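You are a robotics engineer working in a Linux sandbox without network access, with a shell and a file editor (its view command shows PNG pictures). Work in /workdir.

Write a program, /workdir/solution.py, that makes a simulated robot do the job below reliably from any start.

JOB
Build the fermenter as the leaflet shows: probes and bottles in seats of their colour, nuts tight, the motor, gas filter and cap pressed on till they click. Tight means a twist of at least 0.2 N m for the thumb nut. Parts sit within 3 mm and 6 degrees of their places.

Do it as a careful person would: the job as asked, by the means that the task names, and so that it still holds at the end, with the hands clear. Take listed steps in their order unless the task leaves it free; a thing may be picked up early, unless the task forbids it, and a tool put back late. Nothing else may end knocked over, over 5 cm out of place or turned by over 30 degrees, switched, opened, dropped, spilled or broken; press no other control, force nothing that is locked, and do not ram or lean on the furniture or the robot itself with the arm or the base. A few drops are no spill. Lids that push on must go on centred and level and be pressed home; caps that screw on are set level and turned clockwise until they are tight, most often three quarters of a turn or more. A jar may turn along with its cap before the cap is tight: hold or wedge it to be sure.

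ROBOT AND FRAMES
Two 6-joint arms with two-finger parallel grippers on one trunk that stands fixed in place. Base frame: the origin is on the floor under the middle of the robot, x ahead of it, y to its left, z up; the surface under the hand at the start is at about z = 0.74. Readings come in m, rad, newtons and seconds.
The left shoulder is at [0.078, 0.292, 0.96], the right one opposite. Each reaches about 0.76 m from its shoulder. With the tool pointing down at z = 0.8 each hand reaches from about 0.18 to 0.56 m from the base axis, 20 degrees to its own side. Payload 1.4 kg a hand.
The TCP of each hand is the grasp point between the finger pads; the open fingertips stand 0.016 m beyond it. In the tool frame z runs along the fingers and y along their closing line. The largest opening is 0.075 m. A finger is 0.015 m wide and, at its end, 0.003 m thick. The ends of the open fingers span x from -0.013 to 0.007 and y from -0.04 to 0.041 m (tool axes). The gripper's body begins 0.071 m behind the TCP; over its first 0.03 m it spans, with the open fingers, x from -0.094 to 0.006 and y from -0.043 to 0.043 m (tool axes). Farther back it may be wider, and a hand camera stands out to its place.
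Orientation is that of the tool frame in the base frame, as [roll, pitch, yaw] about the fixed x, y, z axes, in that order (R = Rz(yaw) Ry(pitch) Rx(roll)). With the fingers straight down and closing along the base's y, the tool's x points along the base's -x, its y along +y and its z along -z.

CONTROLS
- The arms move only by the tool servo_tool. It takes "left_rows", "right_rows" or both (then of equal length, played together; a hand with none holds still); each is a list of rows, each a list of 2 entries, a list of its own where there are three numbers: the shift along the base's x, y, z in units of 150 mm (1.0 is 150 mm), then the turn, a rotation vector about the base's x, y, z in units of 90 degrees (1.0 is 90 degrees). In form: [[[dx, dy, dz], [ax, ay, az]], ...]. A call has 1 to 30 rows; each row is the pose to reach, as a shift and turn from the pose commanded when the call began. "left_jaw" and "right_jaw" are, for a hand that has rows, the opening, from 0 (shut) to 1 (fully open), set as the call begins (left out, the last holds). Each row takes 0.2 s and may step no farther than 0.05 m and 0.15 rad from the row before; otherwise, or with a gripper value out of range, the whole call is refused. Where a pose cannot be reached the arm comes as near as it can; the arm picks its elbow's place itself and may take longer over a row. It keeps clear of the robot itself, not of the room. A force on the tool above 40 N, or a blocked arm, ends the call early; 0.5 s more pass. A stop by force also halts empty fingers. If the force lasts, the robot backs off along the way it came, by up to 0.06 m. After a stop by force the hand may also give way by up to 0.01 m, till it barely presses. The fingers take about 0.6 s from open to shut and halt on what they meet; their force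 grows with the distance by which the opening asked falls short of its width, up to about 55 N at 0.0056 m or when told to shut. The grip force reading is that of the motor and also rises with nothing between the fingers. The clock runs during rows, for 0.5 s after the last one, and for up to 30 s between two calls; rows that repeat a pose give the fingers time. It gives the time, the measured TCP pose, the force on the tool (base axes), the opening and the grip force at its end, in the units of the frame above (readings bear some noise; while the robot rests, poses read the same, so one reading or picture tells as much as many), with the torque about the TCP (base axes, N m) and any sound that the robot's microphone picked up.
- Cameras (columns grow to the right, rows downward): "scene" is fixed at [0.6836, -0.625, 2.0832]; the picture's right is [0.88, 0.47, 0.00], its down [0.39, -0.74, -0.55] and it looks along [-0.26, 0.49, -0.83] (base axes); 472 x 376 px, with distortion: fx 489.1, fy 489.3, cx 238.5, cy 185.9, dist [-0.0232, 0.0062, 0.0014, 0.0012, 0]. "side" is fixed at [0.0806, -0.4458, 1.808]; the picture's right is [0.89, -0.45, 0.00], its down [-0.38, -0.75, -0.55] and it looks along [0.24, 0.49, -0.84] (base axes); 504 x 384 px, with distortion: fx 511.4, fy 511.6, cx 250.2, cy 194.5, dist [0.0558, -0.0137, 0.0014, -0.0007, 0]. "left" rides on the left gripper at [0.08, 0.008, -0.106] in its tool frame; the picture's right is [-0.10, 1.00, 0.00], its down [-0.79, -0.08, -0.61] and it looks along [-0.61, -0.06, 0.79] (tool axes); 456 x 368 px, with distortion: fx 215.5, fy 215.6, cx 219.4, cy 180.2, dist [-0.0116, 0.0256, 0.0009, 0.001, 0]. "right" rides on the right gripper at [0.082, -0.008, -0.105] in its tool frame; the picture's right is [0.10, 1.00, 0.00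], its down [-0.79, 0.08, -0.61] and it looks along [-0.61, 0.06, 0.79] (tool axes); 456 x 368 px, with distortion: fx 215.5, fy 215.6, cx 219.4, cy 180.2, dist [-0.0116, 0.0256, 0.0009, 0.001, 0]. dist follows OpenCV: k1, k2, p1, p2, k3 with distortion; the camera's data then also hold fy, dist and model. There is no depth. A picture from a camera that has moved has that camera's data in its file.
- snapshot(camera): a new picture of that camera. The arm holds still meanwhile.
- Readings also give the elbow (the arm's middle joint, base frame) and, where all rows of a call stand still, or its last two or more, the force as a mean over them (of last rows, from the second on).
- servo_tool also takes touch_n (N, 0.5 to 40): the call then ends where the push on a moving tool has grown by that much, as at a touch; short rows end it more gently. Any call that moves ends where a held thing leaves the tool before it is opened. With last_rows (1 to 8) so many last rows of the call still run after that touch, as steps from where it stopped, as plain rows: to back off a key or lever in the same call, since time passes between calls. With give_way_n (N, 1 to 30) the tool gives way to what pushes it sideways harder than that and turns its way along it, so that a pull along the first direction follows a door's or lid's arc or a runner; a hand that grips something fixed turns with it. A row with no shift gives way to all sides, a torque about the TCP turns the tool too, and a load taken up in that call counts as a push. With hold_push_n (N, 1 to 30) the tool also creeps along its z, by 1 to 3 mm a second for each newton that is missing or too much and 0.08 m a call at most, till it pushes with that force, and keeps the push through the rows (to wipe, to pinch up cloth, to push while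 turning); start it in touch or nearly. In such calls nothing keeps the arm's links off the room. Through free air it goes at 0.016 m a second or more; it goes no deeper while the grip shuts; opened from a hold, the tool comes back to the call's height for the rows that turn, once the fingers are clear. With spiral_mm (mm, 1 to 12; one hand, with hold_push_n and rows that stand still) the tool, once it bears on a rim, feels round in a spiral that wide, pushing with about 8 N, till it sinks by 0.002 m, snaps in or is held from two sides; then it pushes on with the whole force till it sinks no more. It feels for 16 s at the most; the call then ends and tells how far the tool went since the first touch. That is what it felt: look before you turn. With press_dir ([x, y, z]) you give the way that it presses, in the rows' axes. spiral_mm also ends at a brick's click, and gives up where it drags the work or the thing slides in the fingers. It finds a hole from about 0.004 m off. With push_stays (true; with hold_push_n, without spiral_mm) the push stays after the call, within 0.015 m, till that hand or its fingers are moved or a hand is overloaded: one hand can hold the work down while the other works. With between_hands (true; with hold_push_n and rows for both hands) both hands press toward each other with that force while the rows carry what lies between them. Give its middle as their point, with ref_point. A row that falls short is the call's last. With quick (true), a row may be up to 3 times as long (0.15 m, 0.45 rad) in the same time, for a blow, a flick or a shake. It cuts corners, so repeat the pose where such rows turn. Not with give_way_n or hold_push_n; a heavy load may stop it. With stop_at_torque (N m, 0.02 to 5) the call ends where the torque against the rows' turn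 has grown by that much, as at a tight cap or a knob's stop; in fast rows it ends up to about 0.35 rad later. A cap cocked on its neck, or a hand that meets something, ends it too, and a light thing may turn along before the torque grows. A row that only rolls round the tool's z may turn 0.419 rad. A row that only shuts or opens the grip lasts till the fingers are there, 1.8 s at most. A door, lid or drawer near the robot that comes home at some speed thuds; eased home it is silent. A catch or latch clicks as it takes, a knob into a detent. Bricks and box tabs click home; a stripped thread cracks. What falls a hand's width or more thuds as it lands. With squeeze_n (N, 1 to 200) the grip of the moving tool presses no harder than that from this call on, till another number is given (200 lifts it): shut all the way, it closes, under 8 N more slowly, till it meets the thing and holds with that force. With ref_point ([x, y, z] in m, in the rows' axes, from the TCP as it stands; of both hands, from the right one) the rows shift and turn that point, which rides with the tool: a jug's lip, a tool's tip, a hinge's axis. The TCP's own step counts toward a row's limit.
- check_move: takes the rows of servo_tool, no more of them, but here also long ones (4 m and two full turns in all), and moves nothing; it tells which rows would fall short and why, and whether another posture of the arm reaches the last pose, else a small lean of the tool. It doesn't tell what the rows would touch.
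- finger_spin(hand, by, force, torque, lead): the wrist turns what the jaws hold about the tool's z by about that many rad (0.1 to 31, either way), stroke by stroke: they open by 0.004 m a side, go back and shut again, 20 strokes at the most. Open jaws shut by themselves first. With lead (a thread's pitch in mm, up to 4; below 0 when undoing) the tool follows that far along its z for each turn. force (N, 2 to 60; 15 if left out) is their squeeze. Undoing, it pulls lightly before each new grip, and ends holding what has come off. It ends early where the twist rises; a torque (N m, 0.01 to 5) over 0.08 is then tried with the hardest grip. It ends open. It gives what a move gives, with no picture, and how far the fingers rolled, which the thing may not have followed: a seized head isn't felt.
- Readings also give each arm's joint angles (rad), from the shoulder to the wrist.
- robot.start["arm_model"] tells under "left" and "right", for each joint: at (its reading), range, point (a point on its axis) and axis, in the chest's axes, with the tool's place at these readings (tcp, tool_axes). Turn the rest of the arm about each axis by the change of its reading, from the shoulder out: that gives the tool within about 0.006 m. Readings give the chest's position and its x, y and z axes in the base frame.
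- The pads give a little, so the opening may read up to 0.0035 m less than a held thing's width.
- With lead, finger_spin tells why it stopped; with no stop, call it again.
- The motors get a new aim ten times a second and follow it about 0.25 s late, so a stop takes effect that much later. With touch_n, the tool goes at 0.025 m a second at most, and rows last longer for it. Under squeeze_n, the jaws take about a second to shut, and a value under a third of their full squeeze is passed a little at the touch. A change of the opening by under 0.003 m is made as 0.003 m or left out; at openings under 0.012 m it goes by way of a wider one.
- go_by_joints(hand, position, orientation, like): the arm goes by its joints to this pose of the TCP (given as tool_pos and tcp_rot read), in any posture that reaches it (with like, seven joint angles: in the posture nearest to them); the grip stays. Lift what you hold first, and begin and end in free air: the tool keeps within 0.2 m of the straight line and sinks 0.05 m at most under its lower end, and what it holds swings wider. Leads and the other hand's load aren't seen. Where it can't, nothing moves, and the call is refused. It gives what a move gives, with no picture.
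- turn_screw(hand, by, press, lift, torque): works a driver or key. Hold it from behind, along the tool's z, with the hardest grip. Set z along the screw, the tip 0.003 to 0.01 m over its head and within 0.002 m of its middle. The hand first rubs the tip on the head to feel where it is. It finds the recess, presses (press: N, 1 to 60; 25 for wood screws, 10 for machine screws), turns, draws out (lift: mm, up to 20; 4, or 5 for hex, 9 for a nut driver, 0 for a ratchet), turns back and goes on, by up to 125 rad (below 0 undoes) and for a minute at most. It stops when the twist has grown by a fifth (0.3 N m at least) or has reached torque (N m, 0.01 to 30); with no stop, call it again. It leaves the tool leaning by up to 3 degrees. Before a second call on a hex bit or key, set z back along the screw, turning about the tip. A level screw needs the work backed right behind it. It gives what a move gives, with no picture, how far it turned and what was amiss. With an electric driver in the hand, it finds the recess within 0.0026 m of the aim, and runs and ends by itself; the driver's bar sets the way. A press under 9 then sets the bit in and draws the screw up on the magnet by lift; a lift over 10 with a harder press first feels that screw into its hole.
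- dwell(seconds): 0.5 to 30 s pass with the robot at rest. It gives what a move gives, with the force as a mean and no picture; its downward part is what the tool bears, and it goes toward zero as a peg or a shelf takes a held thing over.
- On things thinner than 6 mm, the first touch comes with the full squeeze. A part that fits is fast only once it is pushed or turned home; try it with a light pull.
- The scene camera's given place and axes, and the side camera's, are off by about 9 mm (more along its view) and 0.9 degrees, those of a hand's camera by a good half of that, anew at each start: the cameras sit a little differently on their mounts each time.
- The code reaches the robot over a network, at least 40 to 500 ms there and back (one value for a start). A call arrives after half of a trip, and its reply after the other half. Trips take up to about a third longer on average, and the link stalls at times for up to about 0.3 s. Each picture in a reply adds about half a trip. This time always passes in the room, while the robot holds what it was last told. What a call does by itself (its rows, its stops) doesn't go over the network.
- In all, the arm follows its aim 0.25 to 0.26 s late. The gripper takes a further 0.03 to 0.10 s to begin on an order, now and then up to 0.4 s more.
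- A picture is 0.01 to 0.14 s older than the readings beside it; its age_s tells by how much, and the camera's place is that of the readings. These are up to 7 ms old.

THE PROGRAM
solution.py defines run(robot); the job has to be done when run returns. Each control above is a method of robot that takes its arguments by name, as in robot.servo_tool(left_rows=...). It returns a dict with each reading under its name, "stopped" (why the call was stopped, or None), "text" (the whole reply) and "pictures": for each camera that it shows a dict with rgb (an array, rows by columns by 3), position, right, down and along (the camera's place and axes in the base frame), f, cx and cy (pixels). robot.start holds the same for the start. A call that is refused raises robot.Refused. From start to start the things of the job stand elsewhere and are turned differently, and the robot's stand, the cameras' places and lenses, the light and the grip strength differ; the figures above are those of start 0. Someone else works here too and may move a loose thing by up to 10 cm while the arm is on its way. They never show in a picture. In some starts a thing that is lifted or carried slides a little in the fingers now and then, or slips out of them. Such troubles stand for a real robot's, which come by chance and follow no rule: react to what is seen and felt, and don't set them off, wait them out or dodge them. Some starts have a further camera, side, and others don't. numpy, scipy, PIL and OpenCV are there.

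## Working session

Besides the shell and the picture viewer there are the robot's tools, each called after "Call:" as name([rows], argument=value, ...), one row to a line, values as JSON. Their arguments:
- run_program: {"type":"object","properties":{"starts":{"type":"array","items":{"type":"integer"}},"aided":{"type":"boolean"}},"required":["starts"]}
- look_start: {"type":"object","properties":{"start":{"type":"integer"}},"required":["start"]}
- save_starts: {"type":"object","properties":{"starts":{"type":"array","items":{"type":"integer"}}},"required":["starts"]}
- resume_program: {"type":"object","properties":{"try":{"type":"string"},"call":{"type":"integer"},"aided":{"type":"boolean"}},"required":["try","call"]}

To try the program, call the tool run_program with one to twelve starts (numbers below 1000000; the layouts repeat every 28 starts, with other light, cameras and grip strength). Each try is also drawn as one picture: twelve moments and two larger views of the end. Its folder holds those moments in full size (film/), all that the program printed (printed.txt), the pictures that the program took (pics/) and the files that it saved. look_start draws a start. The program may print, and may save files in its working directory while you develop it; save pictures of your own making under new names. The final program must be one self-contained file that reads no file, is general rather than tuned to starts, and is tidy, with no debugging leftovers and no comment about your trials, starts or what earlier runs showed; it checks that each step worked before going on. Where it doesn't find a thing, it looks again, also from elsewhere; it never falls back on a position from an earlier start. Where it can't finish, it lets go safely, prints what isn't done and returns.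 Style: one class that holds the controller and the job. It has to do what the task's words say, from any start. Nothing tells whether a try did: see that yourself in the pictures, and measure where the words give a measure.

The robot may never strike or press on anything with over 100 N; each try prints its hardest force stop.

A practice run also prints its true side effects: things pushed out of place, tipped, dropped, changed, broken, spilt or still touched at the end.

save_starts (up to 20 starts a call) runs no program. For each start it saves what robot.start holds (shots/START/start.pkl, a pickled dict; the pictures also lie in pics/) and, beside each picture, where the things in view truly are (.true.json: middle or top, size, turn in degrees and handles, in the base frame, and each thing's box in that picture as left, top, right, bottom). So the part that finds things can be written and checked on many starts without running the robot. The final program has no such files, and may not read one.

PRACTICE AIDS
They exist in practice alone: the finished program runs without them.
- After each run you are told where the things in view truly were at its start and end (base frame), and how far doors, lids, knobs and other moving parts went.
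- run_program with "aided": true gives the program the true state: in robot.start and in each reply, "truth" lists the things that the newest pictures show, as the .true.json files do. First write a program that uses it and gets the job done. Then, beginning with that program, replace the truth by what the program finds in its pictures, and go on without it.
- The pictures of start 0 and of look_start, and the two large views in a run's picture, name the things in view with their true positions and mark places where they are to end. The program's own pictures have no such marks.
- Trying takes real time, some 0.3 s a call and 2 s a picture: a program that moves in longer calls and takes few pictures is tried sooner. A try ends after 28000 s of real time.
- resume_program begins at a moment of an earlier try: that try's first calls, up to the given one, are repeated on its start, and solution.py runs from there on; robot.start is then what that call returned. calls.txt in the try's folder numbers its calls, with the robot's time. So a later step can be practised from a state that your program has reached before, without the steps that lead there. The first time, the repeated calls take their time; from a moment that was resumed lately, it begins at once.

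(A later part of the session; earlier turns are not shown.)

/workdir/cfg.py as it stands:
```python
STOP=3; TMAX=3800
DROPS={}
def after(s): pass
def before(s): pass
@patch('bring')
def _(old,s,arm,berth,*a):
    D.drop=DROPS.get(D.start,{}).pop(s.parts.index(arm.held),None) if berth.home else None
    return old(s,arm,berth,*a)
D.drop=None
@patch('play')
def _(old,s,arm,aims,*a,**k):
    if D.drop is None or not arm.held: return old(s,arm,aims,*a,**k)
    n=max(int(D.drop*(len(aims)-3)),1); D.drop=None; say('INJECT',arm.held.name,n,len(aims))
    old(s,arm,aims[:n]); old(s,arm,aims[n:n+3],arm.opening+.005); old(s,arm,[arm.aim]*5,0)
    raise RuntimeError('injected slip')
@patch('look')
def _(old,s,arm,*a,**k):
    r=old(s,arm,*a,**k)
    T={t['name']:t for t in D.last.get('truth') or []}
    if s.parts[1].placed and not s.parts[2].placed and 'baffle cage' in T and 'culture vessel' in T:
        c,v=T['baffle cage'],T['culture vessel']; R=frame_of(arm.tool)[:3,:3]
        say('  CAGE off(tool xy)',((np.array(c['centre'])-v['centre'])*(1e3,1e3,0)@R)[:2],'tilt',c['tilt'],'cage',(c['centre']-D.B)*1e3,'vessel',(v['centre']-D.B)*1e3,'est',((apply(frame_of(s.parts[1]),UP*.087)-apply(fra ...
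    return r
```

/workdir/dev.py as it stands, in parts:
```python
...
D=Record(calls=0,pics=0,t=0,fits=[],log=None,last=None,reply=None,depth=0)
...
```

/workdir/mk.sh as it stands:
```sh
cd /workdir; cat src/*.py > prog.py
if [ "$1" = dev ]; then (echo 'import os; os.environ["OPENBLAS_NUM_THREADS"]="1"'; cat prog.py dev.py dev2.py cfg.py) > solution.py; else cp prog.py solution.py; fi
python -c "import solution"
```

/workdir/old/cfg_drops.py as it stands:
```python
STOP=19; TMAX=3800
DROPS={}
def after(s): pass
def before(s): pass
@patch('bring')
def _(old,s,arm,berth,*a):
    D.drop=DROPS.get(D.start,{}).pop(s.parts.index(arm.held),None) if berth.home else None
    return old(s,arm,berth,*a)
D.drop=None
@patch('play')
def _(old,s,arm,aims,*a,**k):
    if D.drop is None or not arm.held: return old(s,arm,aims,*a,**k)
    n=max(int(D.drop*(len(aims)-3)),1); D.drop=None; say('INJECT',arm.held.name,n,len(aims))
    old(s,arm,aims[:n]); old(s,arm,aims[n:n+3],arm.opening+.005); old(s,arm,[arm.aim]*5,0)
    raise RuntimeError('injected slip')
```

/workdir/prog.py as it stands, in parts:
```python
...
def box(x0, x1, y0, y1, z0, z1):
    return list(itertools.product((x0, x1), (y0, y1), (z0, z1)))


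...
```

Call:
run_program(starts=[1008,1009,1010,1011,1012,1013,1014,1015,1016,1017,1018,1019])

```text
start 1008: the program ran to its end; ended at 1494 s after 816 calls; force stops 0; side effects: none; picture: runs/034_start1008/film.png
truly, at the start (base frame, m): culture vessel middle [0.447, 0.425, 0.792], turned -85.0 degrees; baffle cage middle [0.528, 0.635, 0.784], turned 178.0 degrees; sealing ring middle [0.282, 0.447, 0.748], turned -102.0 degrees; fermenter head middle [0.351, 0.723, 0.755], turned 177.0 degrees; stirrer middle [0.256, -0.122, 0.812], turned 76.0 degrees; blue acidity probe middle [0.481, -0.138, 0.83], turned -90.0 degrees; yellow temperature probe middle [0.481, -0.048, 0.83], turned -90.0 degrees; black sampling tube middle [0.481, -0.228, 0.823], turned -90.0 degrees; green gas tube middle [0.481, -0.093, 0.827], turned -90.0 degrees; red condenser middle [0.481, -0.183, 0.886], turned -90.0 degrees; acid bottle middle [0.394, -0.255, 0.778], turned -55.0 degrees; alkali bottle middle [0.347, -0.189, 0.778], turned -173.0 degrees; inoculum vial middle [0.3, -0.053, 0.772], turned -94.0 degrees; thumb nut middle [0.389, -0.009, 0.749], turned -164.0 degrees; thumb nut middle [0.273, -0.011, 0.749], turned 180.0 degrees; thumb nut middle [0.219, -0.237, 0.749], turned -95.0 degrees
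truly, at the end (base frame, m): culture vessel middle [0.382, 0.201, 0.807], turned -128.0 degrees; baffle cage middle [0.381, 0.2, 0.804], turned 119.0 degrees; sealing ring middle [0.381, 0.2, 0.856], turned -101.0 degrees; fermenter head middle [0.394, 0.2, 0.879], turned -90.0 degrees; stirrer middle [0.38, 0.2, 0.854], turned 121.0 degrees; blue acidity probe middle [0.352, 0.221, 0.856], turned -60.0 degrees; yellow temperature probe middle [0.352, 0.179, 0.856], turned -30.0 degrees; black sampling tube middle [0.392, 0.166, 0.849], turned -15.0 degrees; green gas tube middle [0.392, 0.234, 0.853], turned 1.0 degrees; red condenser middle [0.416, 0.2, 0.912], turned -46.0 degrees; acid bottle middle [0.436, 0.31, 0.793], turned -25.0 degrees; alkali bottle middle [0.435, 0.09, 0.793], turned -143.0 degrees; inoculum vial middle [0.315, 0.087, 0.787], turned -64.0 degrees; thumb nut middle [0.354, 0.127, 0.883], turned -88.0 degrees; thumb nut middle [0.459, 0.2, 0.883], turned 166.0 degrees; thumb nut middle [0.354, 0.273, 0.883], turned -22.0 degrees
The fermenter is built.

start 1009: the program ran to its end; ended at 341 s after 126 calls; force stops 0; side effects: none; picture: runs/034_start1009/film.png
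truly, at the start (base frame, m): culture vessel middle [0.499, 0.446, 0.792], turned -151.0 degrees; baffle cage middle [0.497, 0.604, 0.784], turned -101.0 degrees; sealing ring middle [0.249, 0.385, 0.748], turned -91.0 degrees; fermenter head middle [0.281, 0.553, 0.755], turned -176.0 degrees; stirrer middle [0.343, -0.023, 0.812], turned -168.0 degrees; blue acidity probe middle [0.481, -0.188, 0.83], turned -90.0 degrees; yellow temperature probe middle [0.481, -0.098, 0.83], turned -90.0 degrees; black sampling tube middle [0.481, -0.278, 0.823], turned -90.0 degrees; green gas tube middle [0.481, -0.143, 0.827], turned -90.0 degrees; red condenser middle [0.481, -0.233, 0.886], turned -90.0 degrees; acid bottle middle [0.389, -0.128, 0.778], turned 41.0 degrees; alkali bottle middle [0.618, -0.233, 0.778], turned 96.0 degrees; inoculum vial middle [0.271, -0.216, 0.772], turned 88.0 degrees; thumb nut middle [0.289, -0.168, 0.749], turned -127.0 degrees; thumb nut middle [0.223, -0.004, 0.749], turned 132.0 degrees; thumb nut middle [0.588, -0.3, 0.749], turned -123.0 degrees
truly, at the end (base frame, m): culture vessel middle [0.382, 0.15, 0.807], turned 119.0 degrees; baffle cage middle [0.611, 0.532, 0.79], turned -130.0 degrees; sealing ring middle [0.249, 0.385, 0.748], turned -91.0 degrees; fermenter head middle [0.281, 0.553, 0.755], turned -176.0 degrees; stirrer middle [0.343, -0.023, 0.812], turned -168.0 degrees; blue acidity probe middle [0.481, -0.188, 0.83], turned -90.0 degrees; yellow temperature probe middle [0.481, -0.098, 0.83], turned -90.0 degrees; black sampling tube middle [0.481, -0.278, 0.823], turned -90.0 degrees; green gas tube middle [0.481, -0.143, 0.827], turned -90.0 degrees; red condenser middle [0.481, -0.233, 0.886], turned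 -90.0 degrees; acid bottle middle [0.389, -0.128, 0.778], turned 41.0 degrees; alkali bottle middle [0.618, -0.233, 0.778], turned 96.0 degrees; inoculum vial middle [0.271, -0.216, 0.772], turned 88.0 degrees; thumb nut middle [0.223, -0.004, 0.749], turned 132.0 degrees; thumb nut middle [0.588, -0.3, 0.749], turned -123.0 degrees; stirrer motor middle [0.382, -0.305, 0.768], turned -55.0 degrees
cage: stopped in row 7 (left hand): the held thing left the tool; the commanded pose is now the measured one
cage: no arm can bring it to its place
cage: no arm can bring it to its place
cage: no arm can bring it to its place
cage: no arm can bring it to its place
cage: no arm can bring it to its place
cage: no arm can bring it to its place
cage: no arm can bring it to its place
Stopped: gave up on the cage
Not done: cage, ring, head, nut, nut, nut, stirrer, yellow probe, green tube, black tube, blue probe, motor, condenser, cap, filter, acid bottle, alkali bottle, vial

start 1010: the program ran to its end; ended at 2085 s after 916 calls; force stops 0; side effects: none; picture: runs/034_start1010/film.png
truly, at the start (base frame, m): culture vessel middle [0.487, 0.347, 0.792], turned 0.0 degrees; baffle cage middle [0.62, 0.384, 0.784], turned -89.0 degrees; sealing ring middle [0.324, 0.268, 0.748], turned -91.0 degrees; fermenter head middle [0.43, 0.539, 0.755], turned -99.0 degrees; stirrer middle [0.608, -0.188, 0.812], turned 63.0 degrees; blue acidity probe middle [0.531, -0.288, 0.83], turned -90.0 degrees; yellow temperature probe middle [0.531, -0.198, 0.83], turned -90.0 degrees; black sampling tube middle [0.531, -0.378, 0.823], turned -90.0 degrees; green gas tube middle [0.531, -0.243, 0.827], turned -90.0 degrees; red condenser middle [0.531, -0.333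, 0.886], turned -90.0 degrees; acid bottle middle [0.291, -0.305, 0.778], turned 18.0 degrees; alkali bottle middle [0.323, -0.151, 0.778], turned -174.0 degrees; inoculum vial middle [0.453, -0.158, 0.772], turned 44.0 degrees; thumb nut middle [0.358, -0.338, 0.749], turned 178.0 degrees; thumb nut middle [0.605, -0.327, 0.749], turned -30.0 degrees; thumb nut middle [0.275, -0.018, 0.749], turned -116.0 degrees
truly, at the end (base frame, m): culture vessel middle [0.431, 0.049, 0.807], turned -61.0 degrees; baffle cage middle [0.43, 0.051, 0.804], turned -148.0 degrees; sealing ring middle [0.431, 0.05, 0.856], turned -136.0 degrees; fermenter head middle [0.444, 0.05, 0.879], turned -90.0 degrees; stirrer middle [0.43, 0.049, 0.854], turned 123.0 degrees; blue acidity probe middle [0.402, 0.071, 0.856], turned -94.0 degrees; yellow temperature probe middle [0.402, 0.028, 0.856], turned -60.0 degrees; black sampling tube middle [0.442, 0.016, 0.849], turned -46.0 degrees; green gas tube middle [0.442, 0.083, 0.853], turned -46.0 degrees; red condenser middle [0.467, 0.049, 0.912], turned -73.0 degrees; acid bottle middle [0.486, 0.16, 0.793], turned 48.0 degrees; alkali bottle middle [0.485, -0.06, 0.793], turned 125.0 degrees; inoculum vial middle [0.365, -0.063, 0.787], turned -151.0 degrees; thumb nut middle [0.509, 0.05, 0.883], turned 151.0 degrees; thumb nut middle [0.404, -0.023, 0.883], turned -42.0 degrees; thumb nut middle [0.404, 0.123, 0.883], turned -114.0 degrees
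head: it is not where it was
The fermenter is built.

start 1011: the program ran to its end; ended at 1646 s after 865 calls; force stops 0; side effects: none; picture: runs/034_start1011/film.png
truly, at the start (base frame, m): culture vessel middle [0.451, 0.312, 0.792], turned -94.0 degrees; baffle cage middle [0.654, 0.393, 0.784], turned 46.0 degrees; sealing ring middle [0.251, 0.277, 0.748], turned -91.0 degrees; fermenter head middle [0.342, 0.495, 0.755], turned -155.0 degrees; stirrer middle [0.531, -0.095, 0.812], turned -7.0 degrees; blue acidity probe middle [0.481, -0.288, 0.83], turned -90.0 degrees; yellow temperature probe middle [0.481, -0.198, 0.83], turned -90.0 degrees; black sampling tube middle [0.481, -0.378, 0.823], turned -90.0 degrees; green gas tube middle [0.481, -0.243, 0.827], turned -90.0 degrees; red condenser middle [0.481, -0.333, 0.886], turned -90.0 degrees; acid bottle middle [0.345, -0.217, 0.778], turned -15.0 degrees; alkali bottle middle [0.588, -0.374, 0.778], turned 67.0 degrees; inoculum vial middle [0.528, -0.011, 0.772], turned -175.0 degrees; thumb nut middle [0.311, -0.375, 0.749], turned 180.0 degrees; thumb nut middle [0.214, 0.047, 0.749], turned -164.0 degrees; thumb nut middle [0.237, -0.067, 0.749], turned 0.0 degrees
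truly, at the end (base frame, m): culture vessel middle [0.381, 0.049, 0.807], turned -170.0 degrees; baffle cage middle [0.381, 0.05, 0.804], turned -18.0 degrees; sealing ring middle [0.381, 0.05, 0.856], turned 178.0 degrees; fermenter head middle [0.394, 0.05, 0.879], turned -90.0 degrees; stirrer middle [0.38, 0.05, 0.854], turned 25.0 degrees; blue acidity probe middle [0.352, 0.072, 0.856], turned -90.0 degrees; yellow temperature probe middle [0.351, 0.029, 0.856], turned -103.0 degrees; black sampling tube middle [0.392, 0.016, 0.849], turned -52.0 degrees; green gas tube middle [0.392, 0.085, 0.853], turned -46.0 degrees; red condenser middle [0.417, 0.051, 0.912], turned -1.0 degrees; acid bottle middle [0.436, 0.16, 0.793], turned 0.0 degrees; alkali bottle middle [0.435, -0.06, 0.793], turned 66.0 degrees; inoculum vial middle [0.315, -0.063, 0.787], turned -174.0 degrees; thumb nut middle [0.354, 0.123, 0.883], turned -84.0 degrees; thumb nut middle [0.459, 0.05, 0.883], turned -99.0 degrees; thumb nut middle [0.354, -0.023, 0.883], turned -48.0 degrees
black tube: stopped in row 6 (right hand): the held thing left the tool; the commanded pose is now the measured one
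The fermenter is built.

start 1012: the program ran to its end; ended at 3229 s after 1447 calls; force stops 0; side effects: ferm ph on the floor; picture: runs/034_start1012/film.png
truly, at the start (base frame, m): culture vessel middle [0.489, 0.331, 0.792], turned -120.0 degrees; baffle cage middle [0.493, 0.497, 0.784], turned 39.0 degrees; sealing ring middle [0.296, 0.349, 0.748], turned -86.0 degrees; fermenter head middle [0.301, 0.543, 0.755], turned 71.0 degrees; stirrer middle [0.529, -0.026, 0.812], turned -62.0 degrees; blue acidity probe middle [0.481, -0.238, 0.83], turned -90.0 degrees; yellow temperature probe middle [0.481, -0.148, 0.83], turned -90.0 degrees; black sampling tube middle [0.481, -0.328, 0.823], turned -90.0 degrees; green gas tube middle [0.481, -0.193, 0.827], turned -90.0 degrees; red condenser middle [0.481, -0.283, 0.886], turned -90.0 degrees; acid bottle middle [0.378, -0.365, 0.778], turned -60.0 degrees; alkali bottle middle [0.57, -0.167, 0.778], turned 56.0 degrees; inoculum vial middle [0.227, -0.32, 0.772], turned -15.0 degrees; thumb nut middle [0.361, -0.168, 0.749], turned -84.0 degrees; thumb nut middle [0.314, -0.308, 0.749], turned 108.0 degrees; thumb nut middle [0.207, 0.039, 0.749], turned 129.0 degrees
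truly, at the end (base frame, m): culture vessel middle [0.381, 0.101, 0.807], turned 165.0 degrees; baffle cage middle [0.381, 0.101, 0.804], turned -5.0 degrees; sealing ring middle [0.38, 0.1, 0.856], turned -86.0 degrees; fermenter head middle [0.394, 0.1, 0.879], turned -90.0 degrees; stirrer middle [0.38, 0.099, 0.854], turned -32.0 degrees; blue acidity probe middle [0.063, -0.445, 0.008], turned -166.0 degrees; yellow temperature probe middle [0.352, 0.079, 0.856], turned -90.0 degrees; black sampling tube middle [0.392, 0.066, 0.849], turned -60.0 degrees; green gas tube middle [0.392, 0.134, 0.853], turned -45.0 degrees; red condenser middle [0.481, -0.283, 0.886], turned -90.0 degrees; acid bottle middle [0.378, -0.365, 0.778], turned -60.0 degrees; alkali bottle middle [0.57, -0.167, 0.778], turned 56.0 degrees; inoculum vial middle [0.227, -0.32, 0.772], turned -15.0 degrees; thumb nut middle [0.459, 0.1, 0.883], turned -123.0 degrees; thumb nut middle [0.354, 0.173, 0.883], turned 122.0 degrees; thumb nut middle [0.354, 0.027, 0.883], turned -136.0 degrees
blue probe: it would not go in
blue probe: it would not go in
blue probe: it would not go in
blue probe: it would not go in
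blue probe: it is nowhere to be seen
blue probe: it is nowhere to be seen
blue probe: it is nowhere to be seen
blue probe: it is nowhere to be seen
Stopped: gave up on the blue probe
Not done: blue probe, motor, condenser, cap, filter, acid bottle, alkali bottle, vial

start 1013: the program ran to its end; ended at 1673 s after 818 calls; force stops 0; side effects: none; picture: runs/034_start1013/film.png
truly, at the start (base frame, m): culture vessel middle [0.454, 0.294, 0.792], turned -85.0 degrees; baffle cage middle [0.612, 0.344, 0.784], turned 141.0 degrees; sealing ring middle [0.259, 0.324, 0.748], turned -95.0 degrees; fermenter head middle [0.278, 0.523, 0.755], turned -127.0 degrees; stirrer middle [0.512, -0.381, 0.812], turned -19.0 degrees; blue acidity probe middle [0.431, -0.288, 0.83], turned -90.0 degrees; yellow temperature probe middle [0.431, -0.198, 0.83], turned -90.0 degrees; black sampling tube middle [0.431, -0.378, 0.823], turned -90.0 degrees; green gas tube middle [0.431, -0.243, 0.827], turned -90.0 degrees; red condenser middle [0.431, -0.333, 0.886], turned -90.0 degrees; acid bottle middle [0.257, -0.13, 0.778], turned 4.0 degrees; alkali bottle middle [0.572, -0.317, 0.778], turned 139.0 degrees; inoculum vial middle [0.367, -0.386, 0.772], turned 7.0 degrees; thumb nut middle [0.508, -0.26, 0.749], turned -148.0 degrees; thumb nut middle [0.352, -0.186, 0.749], turned 4.0 degrees; thumb nut middle [0.33, -0.26, 0.749], turned 178.0 degrees
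truly, at the end (base frame, m): culture vessel middle [0.331, 0.049, 0.807], turned -161.0 degrees; baffle cage middle [0.333, 0.049, 0.804], turned 77.0 degrees; sealing ring middle [0.331, 0.05, 0.856], turned -110.0 degrees; fermenter head middle [0.344, 0.05, 0.879], turned -90.0 degrees; stirrer middle [0.33, 0.049, 0.854], turned 39.0 degrees; blue acidity probe middle [0.302, 0.071, 0.856], turned 59.0 degrees; yellow temperature probe middle [0.301, 0.03, 0.856], turned -75.0 degrees; black sampling tube middle [0.342, 0.015, 0.849], turned -45.0 degrees; green gas tube middle [0.342, 0.084, 0.853], turned -31.0 degrees; red condenser middle [0.366, 0.05, 0.912], turned 3.0 degrees; acid bottle middle [0.386, 0.159, 0.793], turned 48.0 degrees; alkali bottle middle [0.386, -0.061, 0.793], turned 169.0 degrees; inoculum vial middle [0.266, -0.063, 0.787], turned 68.0 degrees; thumb nut middle [0.304, -0.023, 0.883], turned -34.0 degrees; thumb nut middle [0.409, 0.05, 0.883], turned 0.0 degrees; thumb nut middle [0.304, 0.123, 0.883], turned -135.0 degrees
cage: it is not where it was
The fermenter is built.

start 1014: the program ran to its end; ended at 613 s after 386 calls; force stops 0; side effects: none; picture: runs/034_start1014/film.png
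truly, at the start (base frame, m): culture vessel middle [0.438, 0.307, 0.792], turned -75.0 degrees; baffle cage middle [0.439, 0.462, 0.784], turned -88.0 degrees; sealing ring middle [0.22, 0.291, 0.748], turned -100.0 degrees; fermenter head middle [0.236, 0.481, 0.755], turned 170.0 degrees; stirrer middle [0.266, -0.501, 0.812], turned 166.0 degrees; blue acidity probe middle [0.431, -0.288, 0.83], turned -90.0 degrees; yellow temperature probe middle [0.431, -0.198, 0.83], turned -90.0 degrees; black sampling tube middle [0.431, -0.378, 0.823], turned -90.0 degrees; green gas tube middle [0.431, -0.243, 0.827], turned -90.0 degrees; red condenser middle [0.431, -0.333, 0.886], turned -90.0 degrees; acid bottle middle [0.276, -0.406, 0.778], turned 20.0 degrees; alkali bottle middle [0.33, -0.517, 0.778], turned 161.0 degrees; inoculum vial middle [0.343, -0.238, 0.772], turned -171.0 degrees; thumb nut middle [0.218, -0.259, 0.749], turned 15.0 degrees; thumb nut middle [0.266, -0.14, 0.749], turned 58.0 degrees; thumb nut middle [0.34, -0.189, 0.749], turned 178.0 degrees
truly, at the end (base frame, m): culture vessel middle [0.331, 0.051, 0.807], turned -154.0 degrees; baffle cage middle [0.332, 0.051, 0.804], turned -150.0 degrees; sealing ring middle [0.397, 0.029, 0.817], turned -125.0 degrees; fermenter head middle [0.236, 0.481, 0.755], turned 170.0 degrees; stirrer middle [0.266, -0.501, 0.812], turned 166.0 degrees; blue acidity probe middle [0.431, -0.288, 0.83], turned -90.0 degrees; yellow temperature probe middle [0.431, -0.198, 0.83], turned -90.0 degrees; black sampling tube middle [0.431, -0.378, 0.823], turned -90.0 degrees; green gas tube middle [0.431, -0.243, 0.827], turned -90.0 degrees; red condenser middle [0.431, -0.333, 0.886], turned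 -90.0 degrees; acid bottle middle [0.276, -0.406, 0.778], turned 20.0 degrees; alkali bottle middle [0.33, -0.517, 0.778], turned 161.0 degrees; inoculum vial middle [0.343, -0.238, 0.772], turned -171.0 degrees; thumb nut middle [0.218, -0.259, 0.749], turned 15.0 degrees; thumb nut middle [0.266, -0.14, 0.749], turned 58.0 degrees; thumb nut middle [0.34, -0.189, 0.749], turned 178.0 degrees
ring: it would not go in
ring: it would not go in
ring: there is no place for the ring
ring: no arm can bring it to its place
ring: there is no place for the ring
ring: no arm can bring it to its place
ring: there is no place for the ring
ring: no arm can bring it to its place
Stopped: gave up on the ring
Not done: ring, head, nut, nut, nut, stirrer, yellow probe, green tube, black tube, blue probe, motor, condenser, cap, filter, acid bottle, alkali bottle, vial

start 1015: the program ran to its end; ended at 2470 s after 1171 calls; force stops 0; side effects: none; picture: runs/034_start1015/film.png
truly, at the start (base frame, m): culture vessel middle [0.539, 0.449, 0.792], turned -122.0 degrees; baffle cage middle [0.653, 0.65, 0.784], turned 149.0 degrees; sealing ring middle [0.353, 0.476, 0.748], turned -104.0 degrees; fermenter head middle [0.347, 0.749, 0.755], turned -71.0 degrees; stirrer middle [0.409, 0.016, 0.812], turned 19.0 degrees; blue acidity probe middle [0.531, -0.138, 0.83], turned -90.0 degrees; yellow temperature probe middle [0.531, -0.048, 0.83], turned -90.0 degrees; black sampling tube middle [0.531, -0.228, 0.823], turned -90.0 degrees; green gas tube middle [0.531, -0.093, 0.827], turned -90.0 degrees; red condenser middle [0.531, -0.183, 0.886], turned -90.0 degrees; acid bottle middle [0.45, -0.214, 0.778], turned 146.0 degrees; alkali bottle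 middle [0.629, -0.229, 0.778], turned -144.0 degrees; inoculum vial middle [0.325, -0.037, 0.772], turned -61.0 degrees; thumb nut middle [0.26, 0.215, 0.749], turned -177.0 degrees; thumb nut middle [0.576, -0.116, 0.749], turned -50.0 degrees; thumb nut middle [0.305, -0.285, 0.749], turned -178.0 degrees
truly, at the end (base frame, m): culture vessel middle [0.43, 0.2, 0.807], turned 168.0 degrees; baffle cage middle [0.43, 0.2, 0.804], turned 91.0 degrees; sealing ring middle [0.431, 0.199, 0.856], turned 166.0 degrees; fermenter head middle [0.445, 0.199, 0.879], turned -90.0 degrees; stirrer middle [0.43, 0.2, 0.854], turned 33.0 degrees; blue acidity probe middle [0.403, 0.221, 0.856], turned -75.0 degrees; yellow temperature probe middle [0.402, 0.178, 0.856], turned -45.0 degrees; black sampling tube middle [0.442, 0.166, 0.849], turned -31.0 degrees; green gas tube middle [0.442, 0.233, 0.853], turned -57.0 degrees; red condenser middle [0.467, 0.2, 0.912], turned -45.0 degrees; acid bottle middle [0.486, 0.31, 0.793], turned 146.0 degrees; alkali bottle middle [0.486, 0.09, 0.793], turned -129.0 degrees; inoculum vial middle [0.366, 0.087, 0.787], turned -46.0 degrees; thumb nut middle [0.509, 0.2, 0.883], turned -90.0 degrees; thumb nut middle [0.404, 0.127, 0.883], turned -54.0 degrees; thumb nut middle [0.404, 0.273, 0.883], turned -132.0 degrees
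vessel: stopped in row 6 (left hand): the held thing left the tool; the commanded pose is now the measured one
vessel: stopped in row 5 (left hand): the held thing left the tool; the commanded pose is now the measured one
green tube: it would not go in
blue probe: the hand met something
condenser: the fingers missed it
condenser: the fingers missed it
The fermenter is built.

start 1016: the program ran to its end; ended at 1874 s after 865 calls; force stops 0; side effects: none; picture: runs/034_start1016/film.png
truly, at the start (base frame, m): culture vessel middle [0.43, 0.337, 0.792], turned -66.0 degrees; baffle cage middle [0.467, 0.523, 0.784], turned 173.0 degrees; sealing ring middle [0.217, 0.345, 0.748], turned -95.0 degrees; fermenter head middle [0.261, 0.605, 0.755], turned -66.0 degrees; stirrer middle [0.273, -0.127, 0.812], turned 148.0 degrees; blue acidity probe middle [0.431, -0.238, 0.83], turned -90.0 degrees; yellow temperature probe middle [0.431, -0.148, 0.83], turned -90.0 degrees; black sampling tube middle [0.431, -0.328, 0.823], turned -90.0 degrees; green gas tube middle [0.431, -0.193, 0.827], turned -90.0 degrees; red condenser middle [0.431, -0.283, 0.886], turned -90.0 degrees; acid bottle middle [0.261, -0.298, 0.758], turned 109.0 degrees; alkali bottle middle [0.213, -0.384, 0.778], turned 62.0 degrees; inoculum vial middle [0.314, -0.197, 0.772], turned 27.0 degrees; thumb nut middle [0.186, 0.128, 0.749], turned -25.0 degrees; thumb nut middle [0.347, -0.13, 0.749], turned 47.0 degrees; thumb nut middle [0.336, -0.254, 0.749], turned -156.0 degrees
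truly, at the end (base frame, m): culture vessel middle [0.331, 0.101, 0.807], turned -126.0 degrees; baffle cage middle [0.332, 0.101, 0.804], turned 115.0 degrees; sealing ring middle [0.331, 0.1, 0.856], turned -78.0 degrees; fermenter head middle [0.344, 0.1, 0.879], turned -90.0 degrees; stirrer middle [0.33, 0.1, 0.854], turned 178.0 degrees; blue acidity probe middle [0.302, 0.121, 0.856], turned -78.0 degrees; yellow temperature probe middle [0.301, 0.079, 0.856], turned -106.0 degrees; black sampling tube middle [0.342, 0.066, 0.849], turned -62.0 degrees; green gas tube middle [0.342, 0.133, 0.853], turned -45.0 degrees; red condenser middle [0.366, 0.1, 0.912], turned -15.0 degrees; acid bottle middle [0.386, 0.209, 0.793], turned -63.0 degrees; alkali bottle middle [0.385, -0.01, 0.793], turned 62.0 degrees; inoculum vial middle [0.265, -0.014, 0.787], turned -123.0 degrees; thumb nut middle [0.304, 0.027, 0.883], turned -30.0 degrees; thumb nut middle [0.409, 0.1, 0.883], turned 47.0 degrees; thumb nut middle [0.304, 0.173, 0.883], turned -126.0 degrees
The fermenter is built.

start 1017: the program ran to its end; ended at 1551 s after 828 calls; force stops 0; side effects: none; picture: runs/034_start1017/film.png
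truly, at the start (base frame, m): culture vessel middle [0.496, 0.329, 0.792], turned 16.0 degrees; baffle cage middle [0.555, 0.518, 0.784], turned -86.0 degrees; sealing ring middle [0.276, 0.329, 0.748], turned -90.0 degrees; fermenter head middle [0.313, 0.489, 0.755], turned 178.0 degrees; stirrer middle [0.57, 0.019, 0.812], turned 46.0 degrees; blue acidity probe middle [0.481, -0.238, 0.83], turned -90.0 degrees; yellow temperature probe middle [0.481, -0.148, 0.83], turned -90.0 degrees; black sampling tube middle [0.481, -0.328, 0.823], turned -90.0 degrees; green gas tube middle [0.481, -0.193, 0.827], turned -90.0 degrees; red condenser middle [0.481, -0.283, 0.886], turned -90.0 degrees; acid bottle middle [0.332, -0.292, 0.778], turned 76.0 degrees; alkali bottle middle [0.398, -0.322, 0.778], turned 12.0 degrees; inoculum vial middle [0.512, -0.024, 0.772], turned -57.0 degrees; thumb nut middle [0.231, -0.288, 0.749], turned -115.0 degrees; thumb nut middle [0.372, -0.173, 0.749], turned -63.0 degrees; thumb nut middle [0.258, -0.154, 0.749], turned -72.0 degrees
truly, at the end (base frame, m): culture vessel middle [0.382, 0.1, 0.807], turned -75.0 degrees; baffle cage middle [0.383, 0.102, 0.804], turned -132.0 degrees; sealing ring middle [0.381, 0.101, 0.856], turned 180.0 degrees; fermenter head middle [0.395, 0.1, 0.879], turned -90.0 degrees; stirrer middle [0.381, 0.101, 0.854], turned 46.0 degrees; blue acidity probe middle [0.352, 0.121, 0.856], turned -117.0 degrees; yellow temperature probe middle [0.352, 0.08, 0.856], turned -60.0 degrees; black sampling tube middle [0.393, 0.066, 0.849], turned -60.0 degrees; green gas tube middle [0.392, 0.134, 0.853], turned -44.0 degrees; red condenser middle [0.417, 0.1, 0.912], turned -45.0 degrees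; acid bottle middle [0.436, 0.211, 0.793], turned 91.0 degrees; alkali bottle middle [0.435, -0.01, 0.793], turned 57.0 degrees; inoculum vial middle [0.314, -0.012, 0.787], turned 79.0 degrees; thumb nut middle [0.354, 0.173, 0.883], turned -160.0 degrees; thumb nut middle [0.459, 0.1, 0.883], turned -72.0 degrees; thumb nut middle [0.354, 0.027, 0.883], turned -44.0 degrees
cage: it rolls between the fingers
The fermenter is built.

start 1018: the program ran to its end; ended at 1692 s after 852 calls; force stops 0; side effects: none; picture: runs/034_start1018/film.png
truly, at the start (base frame, m): culture vessel middle [0.442, 0.272, 0.792], turned -83.0 degrees; baffle cage middle [0.596, 0.396, 0.784], turned 153.0 degrees; sealing ring middle [0.265, 0.298, 0.748], turned -93.0 degrees; fermenter head middle [0.356, 0.519, 0.755], turned -80.0 degrees; stirrer middle [0.358, -0.499, 0.812], turned -28.0 degrees; blue acidity probe middle [0.481, -0.288, 0.83], turned -90.0 degrees; yellow temperature probe middle [0.481, -0.198, 0.83], turned -90.0 degrees; black sampling tube middle [0.481, -0.378, 0.823], turned -90.0 degrees; green gas tube middle [0.481, -0.243, 0.827], turned -90.0 degrees; red condenser middle [0.481, -0.333, 0.886], turned -90.0 degrees; acid bottle middle [0.341, -0.214, 0.778], turned 100.0 degrees; alkali bottle middle [0.644, -0.437, 0.778], turned 168.0 degrees; inoculum vial middle [0.247, -0.415, 0.772], turned 105.0 degrees; thumb nut middle [0.265, -0.356, 0.749], turned -3.0 degrees; thumb nut middle [0.252, -0.059, 0.749], turned 156.0 degrees; thumb nut middle [0.34, -0.282, 0.749], turned -150.0 degrees
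truly, at the end (base frame, m): culture vessel middle [0.381, 0.05, 0.807], turned -158.0 degrees; baffle cage middle [0.381, 0.049, 0.804], turned 33.0 degrees; sealing ring middle [0.381, 0.05, 0.856], turned -109.0 degrees; fermenter head middle [0.395, 0.05, 0.879], turned -90.0 degrees; stirrer middle [0.381, 0.05, 0.854], turned 63.0 degrees; blue acidity probe middle [0.353, 0.071, 0.856], turned -75.0 degrees; yellow temperature probe middle [0.353, 0.029, 0.856], turned -60.0 degrees; black sampling tube middle [0.393, 0.015, 0.849], turned -45.0 degrees; green gas tube middle [0.392, 0.083, 0.853], turned -30.0 degrees; red condenser middle [0.417, 0.049, 0.912], turned 0.0 degrees; acid bottle middle [0.436, 0.16, 0.793], turned 115.0 degrees; alkali bottle middle [0.435, -0.06, 0.793], turned -162.0 degrees; inoculum vial middle [0.316, -0.063, 0.787], turned -59.0 degrees; thumb nut middle [0.354, 0.123, 0.883], turned 153.0 degrees; thumb nut middle [0.459, 0.05, 0.883], turned 125.0 degrees; thumb nut middle [0.354, -0.023, 0.883], turned -47.0 degrees
head: stopped in row 5 (left hand): the held thing left the tool; the commanded pose is now the measured one
head: stopped in row 6 (left hand): the held thing left the tool; the commanded pose is now the measured one
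The fermenter is built.

start 1019: the program ran to its end; ended at 1946 s after 1033 calls; force stops 0; side effects: none; picture: runs/034_start1019/film.png
truly, at the start (base frame, m): culture vessel middle [0.564, 0.255, 0.792], turned -80.0 degrees; baffle cage middle [0.524, 0.439, 0.784], turned -18.0 degrees; sealing ring middle [0.372, 0.231, 0.748], turned -97.0 degrees; fermenter head middle [0.337, 0.396, 0.755], turned 178.0 degrees; stirrer middle [0.423, -0.38, 0.812], turned -147.0 degrees; blue acidity probe middle [0.531, -0.338, 0.83], turned -90.0 degrees; yellow temperature probe middle [0.531, -0.248, 0.83], turned -90.0 degrees; black sampling tube middle [0.531, -0.428, 0.823], turned -90.0 degrees; green gas tube middle [0.531, -0.293, 0.827], turned -90.0 degrees; red condenser middle [0.531, -0.383, 0.886], turned -90.0 degrees; acid bottle middle [0.431, -0.221, 0.778], turned 44.0 degrees; alkali bottle middle [0.66, -0.442, 0.778], turned -74.0 degrees; inoculum vial middle [0.253, -0.437, 0.772], turned -147.0 degrees; thumb nut middle [0.577, 0.084, 0.749], turned -150.0 degrees; thumb nut middle [0.285, -0.369, 0.749], turned -129.0 degrees; thumb nut middle [0.284, 0.051, 0.749], turned 116.0 degrees
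truly, at the end (base frame, m): culture vessel middle [0.431, -0.001, 0.808], turned -124.0 degrees; baffle cage middle [0.43, 0.0, 0.804], turned -78.0 degrees; sealing ring middle [0.43, 0.0, 0.856], turned 174.0 degrees; fermenter head middle [0.444, 0.0, 0.879], turned -90.0 degrees; stirrer middle [0.43, 0.0, 0.854], turned -86.0 degrees; blue acidity probe middle [0.402, 0.021, 0.856], turned -45.0 degrees; yellow temperature probe middle [0.402, -0.021, 0.856], turned -45.0 degrees; black sampling tube middle [0.442, -0.035, 0.849], turned -45.0 degrees; green gas tube middle [0.442, 0.033, 0.853], turned -45.0 degrees; red condenser middle [0.467, -0.001, 0.912], turned -2.0 degrees; acid bottle middle [0.485, 0.11, 0.793], turned 45.0 degrees; alkali bottle middle [0.485, -0.11, 0.793], turned -45.0 degrees; inoculum vial middle [0.365, -0.112, 0.787], turned 168.0 degrees; thumb nut middle [0.509, 0.0, 0.883], turned 47.0 degrees; thumb nut middle [0.404, -0.073, 0.883], turned 170.0 degrees; thumb nut middle [0.404, 0.073, 0.884], turned -150.0 degrees
ring: it would not go in
ring: it would not go in
The fermenter is built.
```

```bash
cd /workdir; ls runs/034_start1012 runs/034_start1012/film; ls runs/034_start1012/pics | wc -l; ls runs/034_start1012/pics | head -5; sed -n 1,12p runs/034_start1012/calls.txt | cut -c1-250; cat dev.py | cut -c1-240
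```

```text
runs/034_start1012:
calls.txt
film
film.png
pics
printed.txt
solution.py

runs/034_start1012/film:
00_0s.png
01_66s.png
02_189s.png
03_295s.png
04_458s.png
05_712s.png
06_1089s.png
07_1342s.png
08_1650s.png
09_2032s.png
10_2788s.png
11_3229s.png
532
000_left.json
000_left.png
000_right.json
000_right.png
000_scene.json
1 1.1 s go_by_joints
2 5.3 s servo_tool
3 6.2 s go_by_joints
4 8.9 s servo_tool
5 9.1 s snapshot
6 13.2 s servo_tool
7 13.4 s snapshot
8 16.5 s servo_tool
9 16.7 s snapshot
10 22.0 s servo_tool
11 22.2 s snapshot
12 26.9 s servo_tool


# ================= development wrapper
import pickle, time, traceback, sys, os
np.set_printoptions(precision=1, suppress=True, linewidth=200)
cv2.setNumThreads(1)
TRUE={'vessel':'culture vessel','cage':'baffle cage','ring':'sealing ring','head':'fermenter head','nut':'thumb nut','stirrer':'stirrer','green tube':'green gas tube','black tube':'black sampling tube','blue probe':'blue acidity probe','yel
D=Record(calls=0,pics=0,t=0,fits=[],log=None,last=None,reply=None,depth=0)
def say(*a):
    print(f'[{D.calls} p{D.pics} {D.t:.0f}s c{time.process_time():.0f}]'+' '*D.depth,*a,file=D.log,flush=True)
class Spy:
    def __init__(s,r): s.r=r; s.start=r.start; s.Refused=r.Refused
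    def __getattr__(s,n):
        def f(**k):
            D.calls+=1
            try: o=getattr(s.r,n)(**k)
            except s.Refused as e: say('REFUSED',n,e); raise
            D.t=o.get('time_s',D.t)
            if D.t>TMAX: say('TIME OUT'); raise SystemExit
            if n=='snapshot': D.pics+=1; D.last=o
            else:
                D.reply=o
                odd=[(x,o[x]) for x in o if not x.startswith(('left_','right_','chest','left joints allow','right joints allow')) and x not in('text','time_s','pictures','truth','stops so far') and o[x] is not None]
                if odd: say('REPLY',str(odd)[:300])
                pickle.dump((D.calls,n,k,{x:v for x,v in o.items() if x not in('pictures','text')}),D.cf); D.cf.flush()
            return o
        return f
def patch(name):
    def deco(g):
        old=getattr(Builder,name,None)
        if old: setattr(Builder,name,lambda s,*a,**k:g(old,s,*a,**k))
    return deco
@patch('observe')
def _(old,s,arm,view,thing,*a,**k):
    f0=frame_of(thing); c0=view.camera; sp=s.spread_in_view(arm,thing,f0)[1]
    fit=old(s,arm,view,thing,*a,**k); D.fits.append(dict(name=thing.name,i=s.things.index(thing),f0=f0,c0=c0,spread=sp,play=thing.play,fit=fit)); return fit
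@patch('look')
def _(old,s,arm,*a,**k):
    D.fits=[]
    try: return old(s,arm,*a,**k)
    finally:
        p=dict(D.last['pictures'][arm.name]); p['rgb']=cv2.imencode('.png',np.asarray(p['rgb'],np.uint8))[1]
        pickle.dump(dict(n=D.pics,call=D.calls,arm=arm.name,pic=p,camera=frame_of(arm.camera),tool=frame_of(arm.tool),opening=arm.opening,joints=arm.joints,held=arm.held and s.things.index(arm.held),things=[(t.name,frame_of(t),t.known) for 
        say('look',arm.name[0],' '.join(f"{f['name'][:6]}:{f['fit'].support:.2f}/{f['fit'].evidence:.0f}/{getattr(f['fit'],'shift',0):.1f}" for f in D.fits if f['fit'].evidence))
@patch('weigh')
def _(old,s,thing,*a):
    r=old(s,thing,*a); r.w=r.score; D.w.append(r); return r
@patch('locate')
def _(old,s,thing,*a,**k):
    D.w=[]; r=old(s,thing,*a,**k); c=apply(frame_of(thing),(0,0,thing.shape.height/2))
    e=[c-np.array(t['centre']) for t in D.truth if t['name']==TRUE.get(thing.name)]
    say('locate',thing.name,r,*[f'{x.score:.2f}({x.w:.2f})@{x.frame[0,3]*1e3:.0f},{x.frame[1,3]*1e3:.0f},t{np.arccos(x.frame[2,2].clip(-1,1))/DEG:.0f}' for x in sorted(D.w,key=lambda x:-x.score)[:3]],'err',min(e,key=length)*1e3 if e and r e
def dump(s,name):
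    d=dict(s.__dict__); d.pop('robot'); d['views']=[]; pickle.dump((d,D.calls,D.pics),open(name,'wb'))
#DEV2
def run(robot):
    D.log=open('log.txt','w'); D.lf=open('looks.pkl','wb'); D.cf=open('calls.pkl','wb')
    st=int(os.getcwd().split('start')[-1].split('_')[0]); D.start=st; sys.path.append('/workdir'); from lay import truth; D.truth=truth(st%28)
    D.B=np.array([t for t in D.truth if 'yellow' in t['name']][0]['centre'])+(-.10025,.24835,-.09)
    try:
        if robot.start.get('time_s',1)>0.5:
            s=Builder.__new__(Builder); d,D.calls,D.pics=pickle.load(open(open('/workdir/resume.txt').read().strip(),'rb')); s.__dict__.update(d); s.robot=Spy(robot)
            for t,p in zip(s.parts,LEAFLET): t.part=p
            for t in s.things: t.shape=SHAPES[t.name]
            resumed(s)
        else:
            s=Builder(Spy(robot)); s.build()
    except SystemExit: pass
    except Exception: say('EXC',traceback.format_exc())
    import resource; say('END mem',resource.getrusage(0).ru_maxrss//1000)
```

View /workdir/runs/034_start1014/film.png

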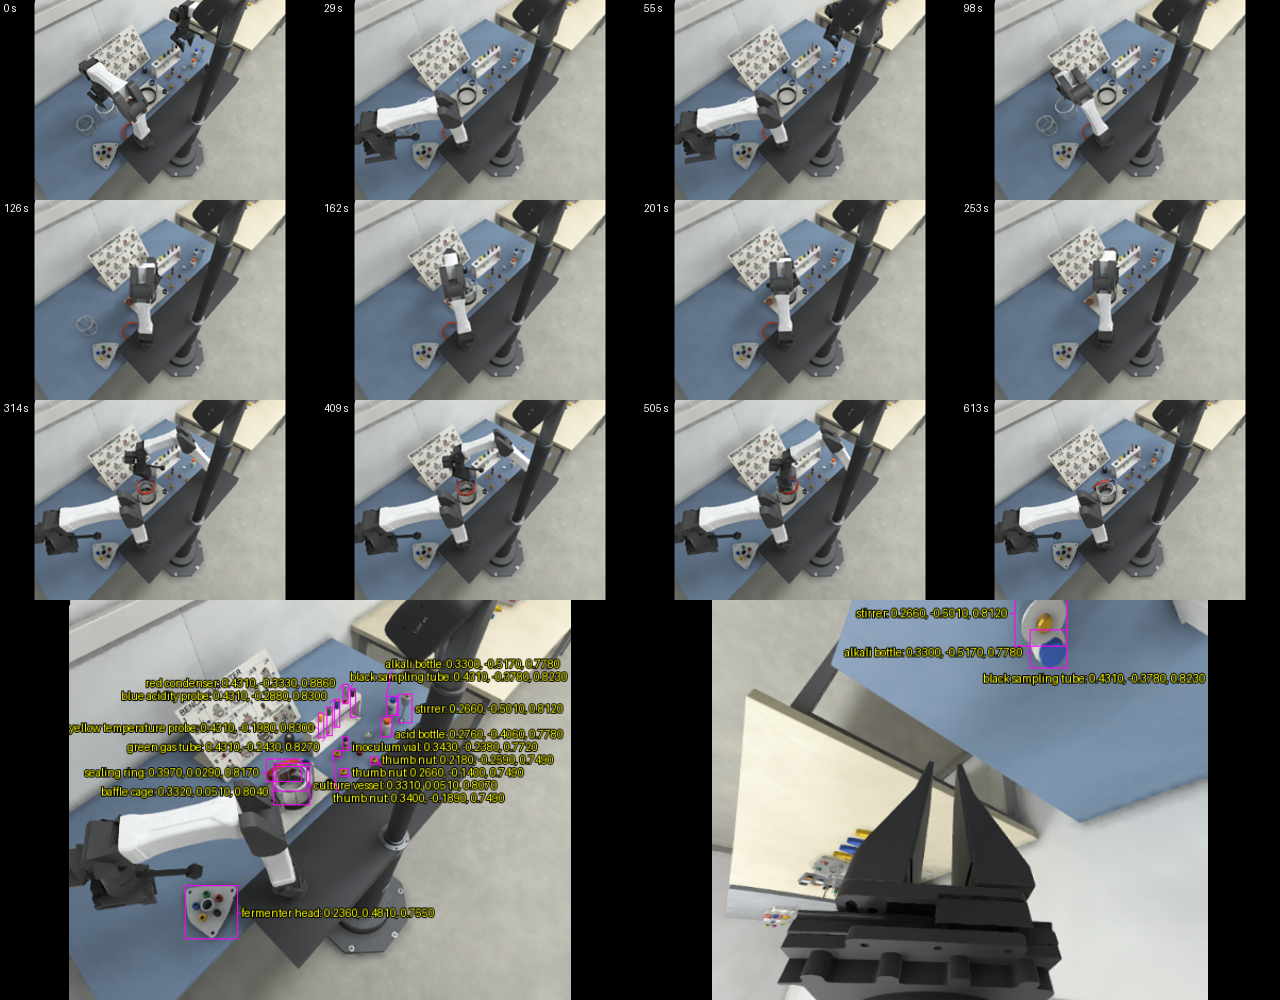

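```bash
cd /workdir && cat > pv.py <<'EOF'
"""pv.py run/start n1,n2,... cols scale [x0 y0 x1 y1]"""
import sys,glob,cv2,numpy as np
r,s=sys.argv[1].split('/'); ns=eval('['+sys.argv[2]+']'); cols=int(sys.argv[3]); sc=float(sys.argv[4]); box=list(map(int,sys.argv[5:9])) or [0,0,456,368]
ims=[]
for n in ns:
    f=glob.glob(f'runs/{r}_start{s}/pics/{n:03d}_*.png')[0]; im=cv2.imread(f)[box[1]:box[3],box[0]:box[2]]
    im=cv2.resize(im,None,fx=sc,fy=sc,interpolation=cv2.INTER_CUBIC); cv2.putText(im,f.split('/')[-1][:5],(4,18),0,.6,(0,255,255),2); ims.append(im)
while len(ims)%cols: ims.append(0*ims[0])
cv2.imwrite('v/a.png',np.vstack([np.hstack(ims[i:i+cols]) for i in range(0,len(ims),cols)]))
EOF
ls runs/034_start1014/pics/*.png | sed 's/.*\///;s/.png//;s/eft//;s/ight//' | tr '\n' ' '; echo; grep snapshot runs/034_start1014/calls.txt | awk '{printf "%d:%s@%s ",NR,$1,$2}'; echo; grep snapshot runs/034_start1012/calls.txt | awk 'NR>100&&NR<160{printf "%d:%s@%s ",NR,$1,$2}'
cp old/cfg_drops.py cfg.py; cat >> cfg.py <<'EOF'
def before(s): globals()['STOP']={1009:3,1014:3,1012:12}.get(D.start,19)
EOF
./mk.sh dev
```

```text
000_l 000_r 000_scene 000_side 006_l 009_l 011_l 014_l 020_r 022_r 025_r 028_r 031_r 035_l 038_l 041_l 043_l 046_l 051_l 055_l 061_l 066_l 074_l 078_l 086_l 088_l 093_l 099_l 104_l 109_l 112_l 121_l 126_l 138_l 146_l 149_l 154_l 170_l 175_r 181_r 184_r 191_r 206_r 228_r 249_r 264_r 281_r 284_r 296_r 316_r 346_r 379_r 401_r 421_r 422_r 423_r 424_r 425_r 426_r 
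1:5@8.4 2:7@12.4 3:9@17.1 4:11@20.5 5:15@34.4 6:17@38.2 7:19@41.1 8:21@46.4 9:23@55.4 10:26@64.0 11:28@69.9 12:30@75.0 13:32@78.3 14:34@93.2 15:38@100.2 16:41@106.6 17:46@114.1 18:50@119.2 19:57@128.4 20:60@135.6 21:67@145.6 22:69@151.4 23:73@155.8 24:78@163.4 25:83@169.2 26:87@174.4 27:90@178.6 28:97@191.7 29:102@198.2 30:112@218.2 31:119@228.4 32:122@236.6 33:126@241.0 34:141@260.2 35:145@273.8 36:150@281.7 37:153@286.0 38:160@294.6 39:173@314.9 40:194@342.6 41:213@369.2 42:227@388.6 43:243@409.4 44:246@417.1 45:257@433.3 46:276@460.1 47:305@498.7 48:336@540.8 49:357@570.5 50:376@595.5 51:377@596.0 52:378@596.7 53:379@597.1 54:380@597.8 55:381@598.3 
101:625@1240.8 102:648@1274.5 103:668@1303.3 104:671@1307.4 105:675@1312.4 106:685@1326.1 107:708@1357.7 108:730@1389.5 109:755@1425.1 110:781@1461.6 111:784@1465.5 112:788@1470.4 113:799@1485.3 114:821@1516.3 115:851@1561.8 116:854@1567.0 117:860@1578.0 118:862@1583.4 119:865@1587.1 120:872@1597.0 121:893@1626.2 122:910@1651.4 123:929@1679.0 124:948@1706.0 125:951@1712.8 126:956@1718.7 127:961@1725.4 128:983@1756.0 129:1007@1790.4 130:1026@1818.0 131:1047@1847.8 132:1050@1851.6 133:1054@1856.4 134:1063@1868.3 135:1077@1888.2 136:1102@1923.9 137:1128@1961.4 138:1153@1999.8 139:1160@2010.2 140:1162@2015.3 141:1164@2020.3 142:1166@2031.9 143:1168@2035.9 144:1170@2049.2 145:1173@2064.5 146:1175@2068.9 147:1177@2085.4 148:1179@2089.5 149:1181@2092.9 150:1183@2106.1 151:1186@2115.6 152:1188@2133.0 153:1190@2139.0 154:1192@2144.9 155:1194@2161.8 156:1197@2166.6 157:1200@2175.4 158:1204@2192.7 159:1207@2202.1 
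```

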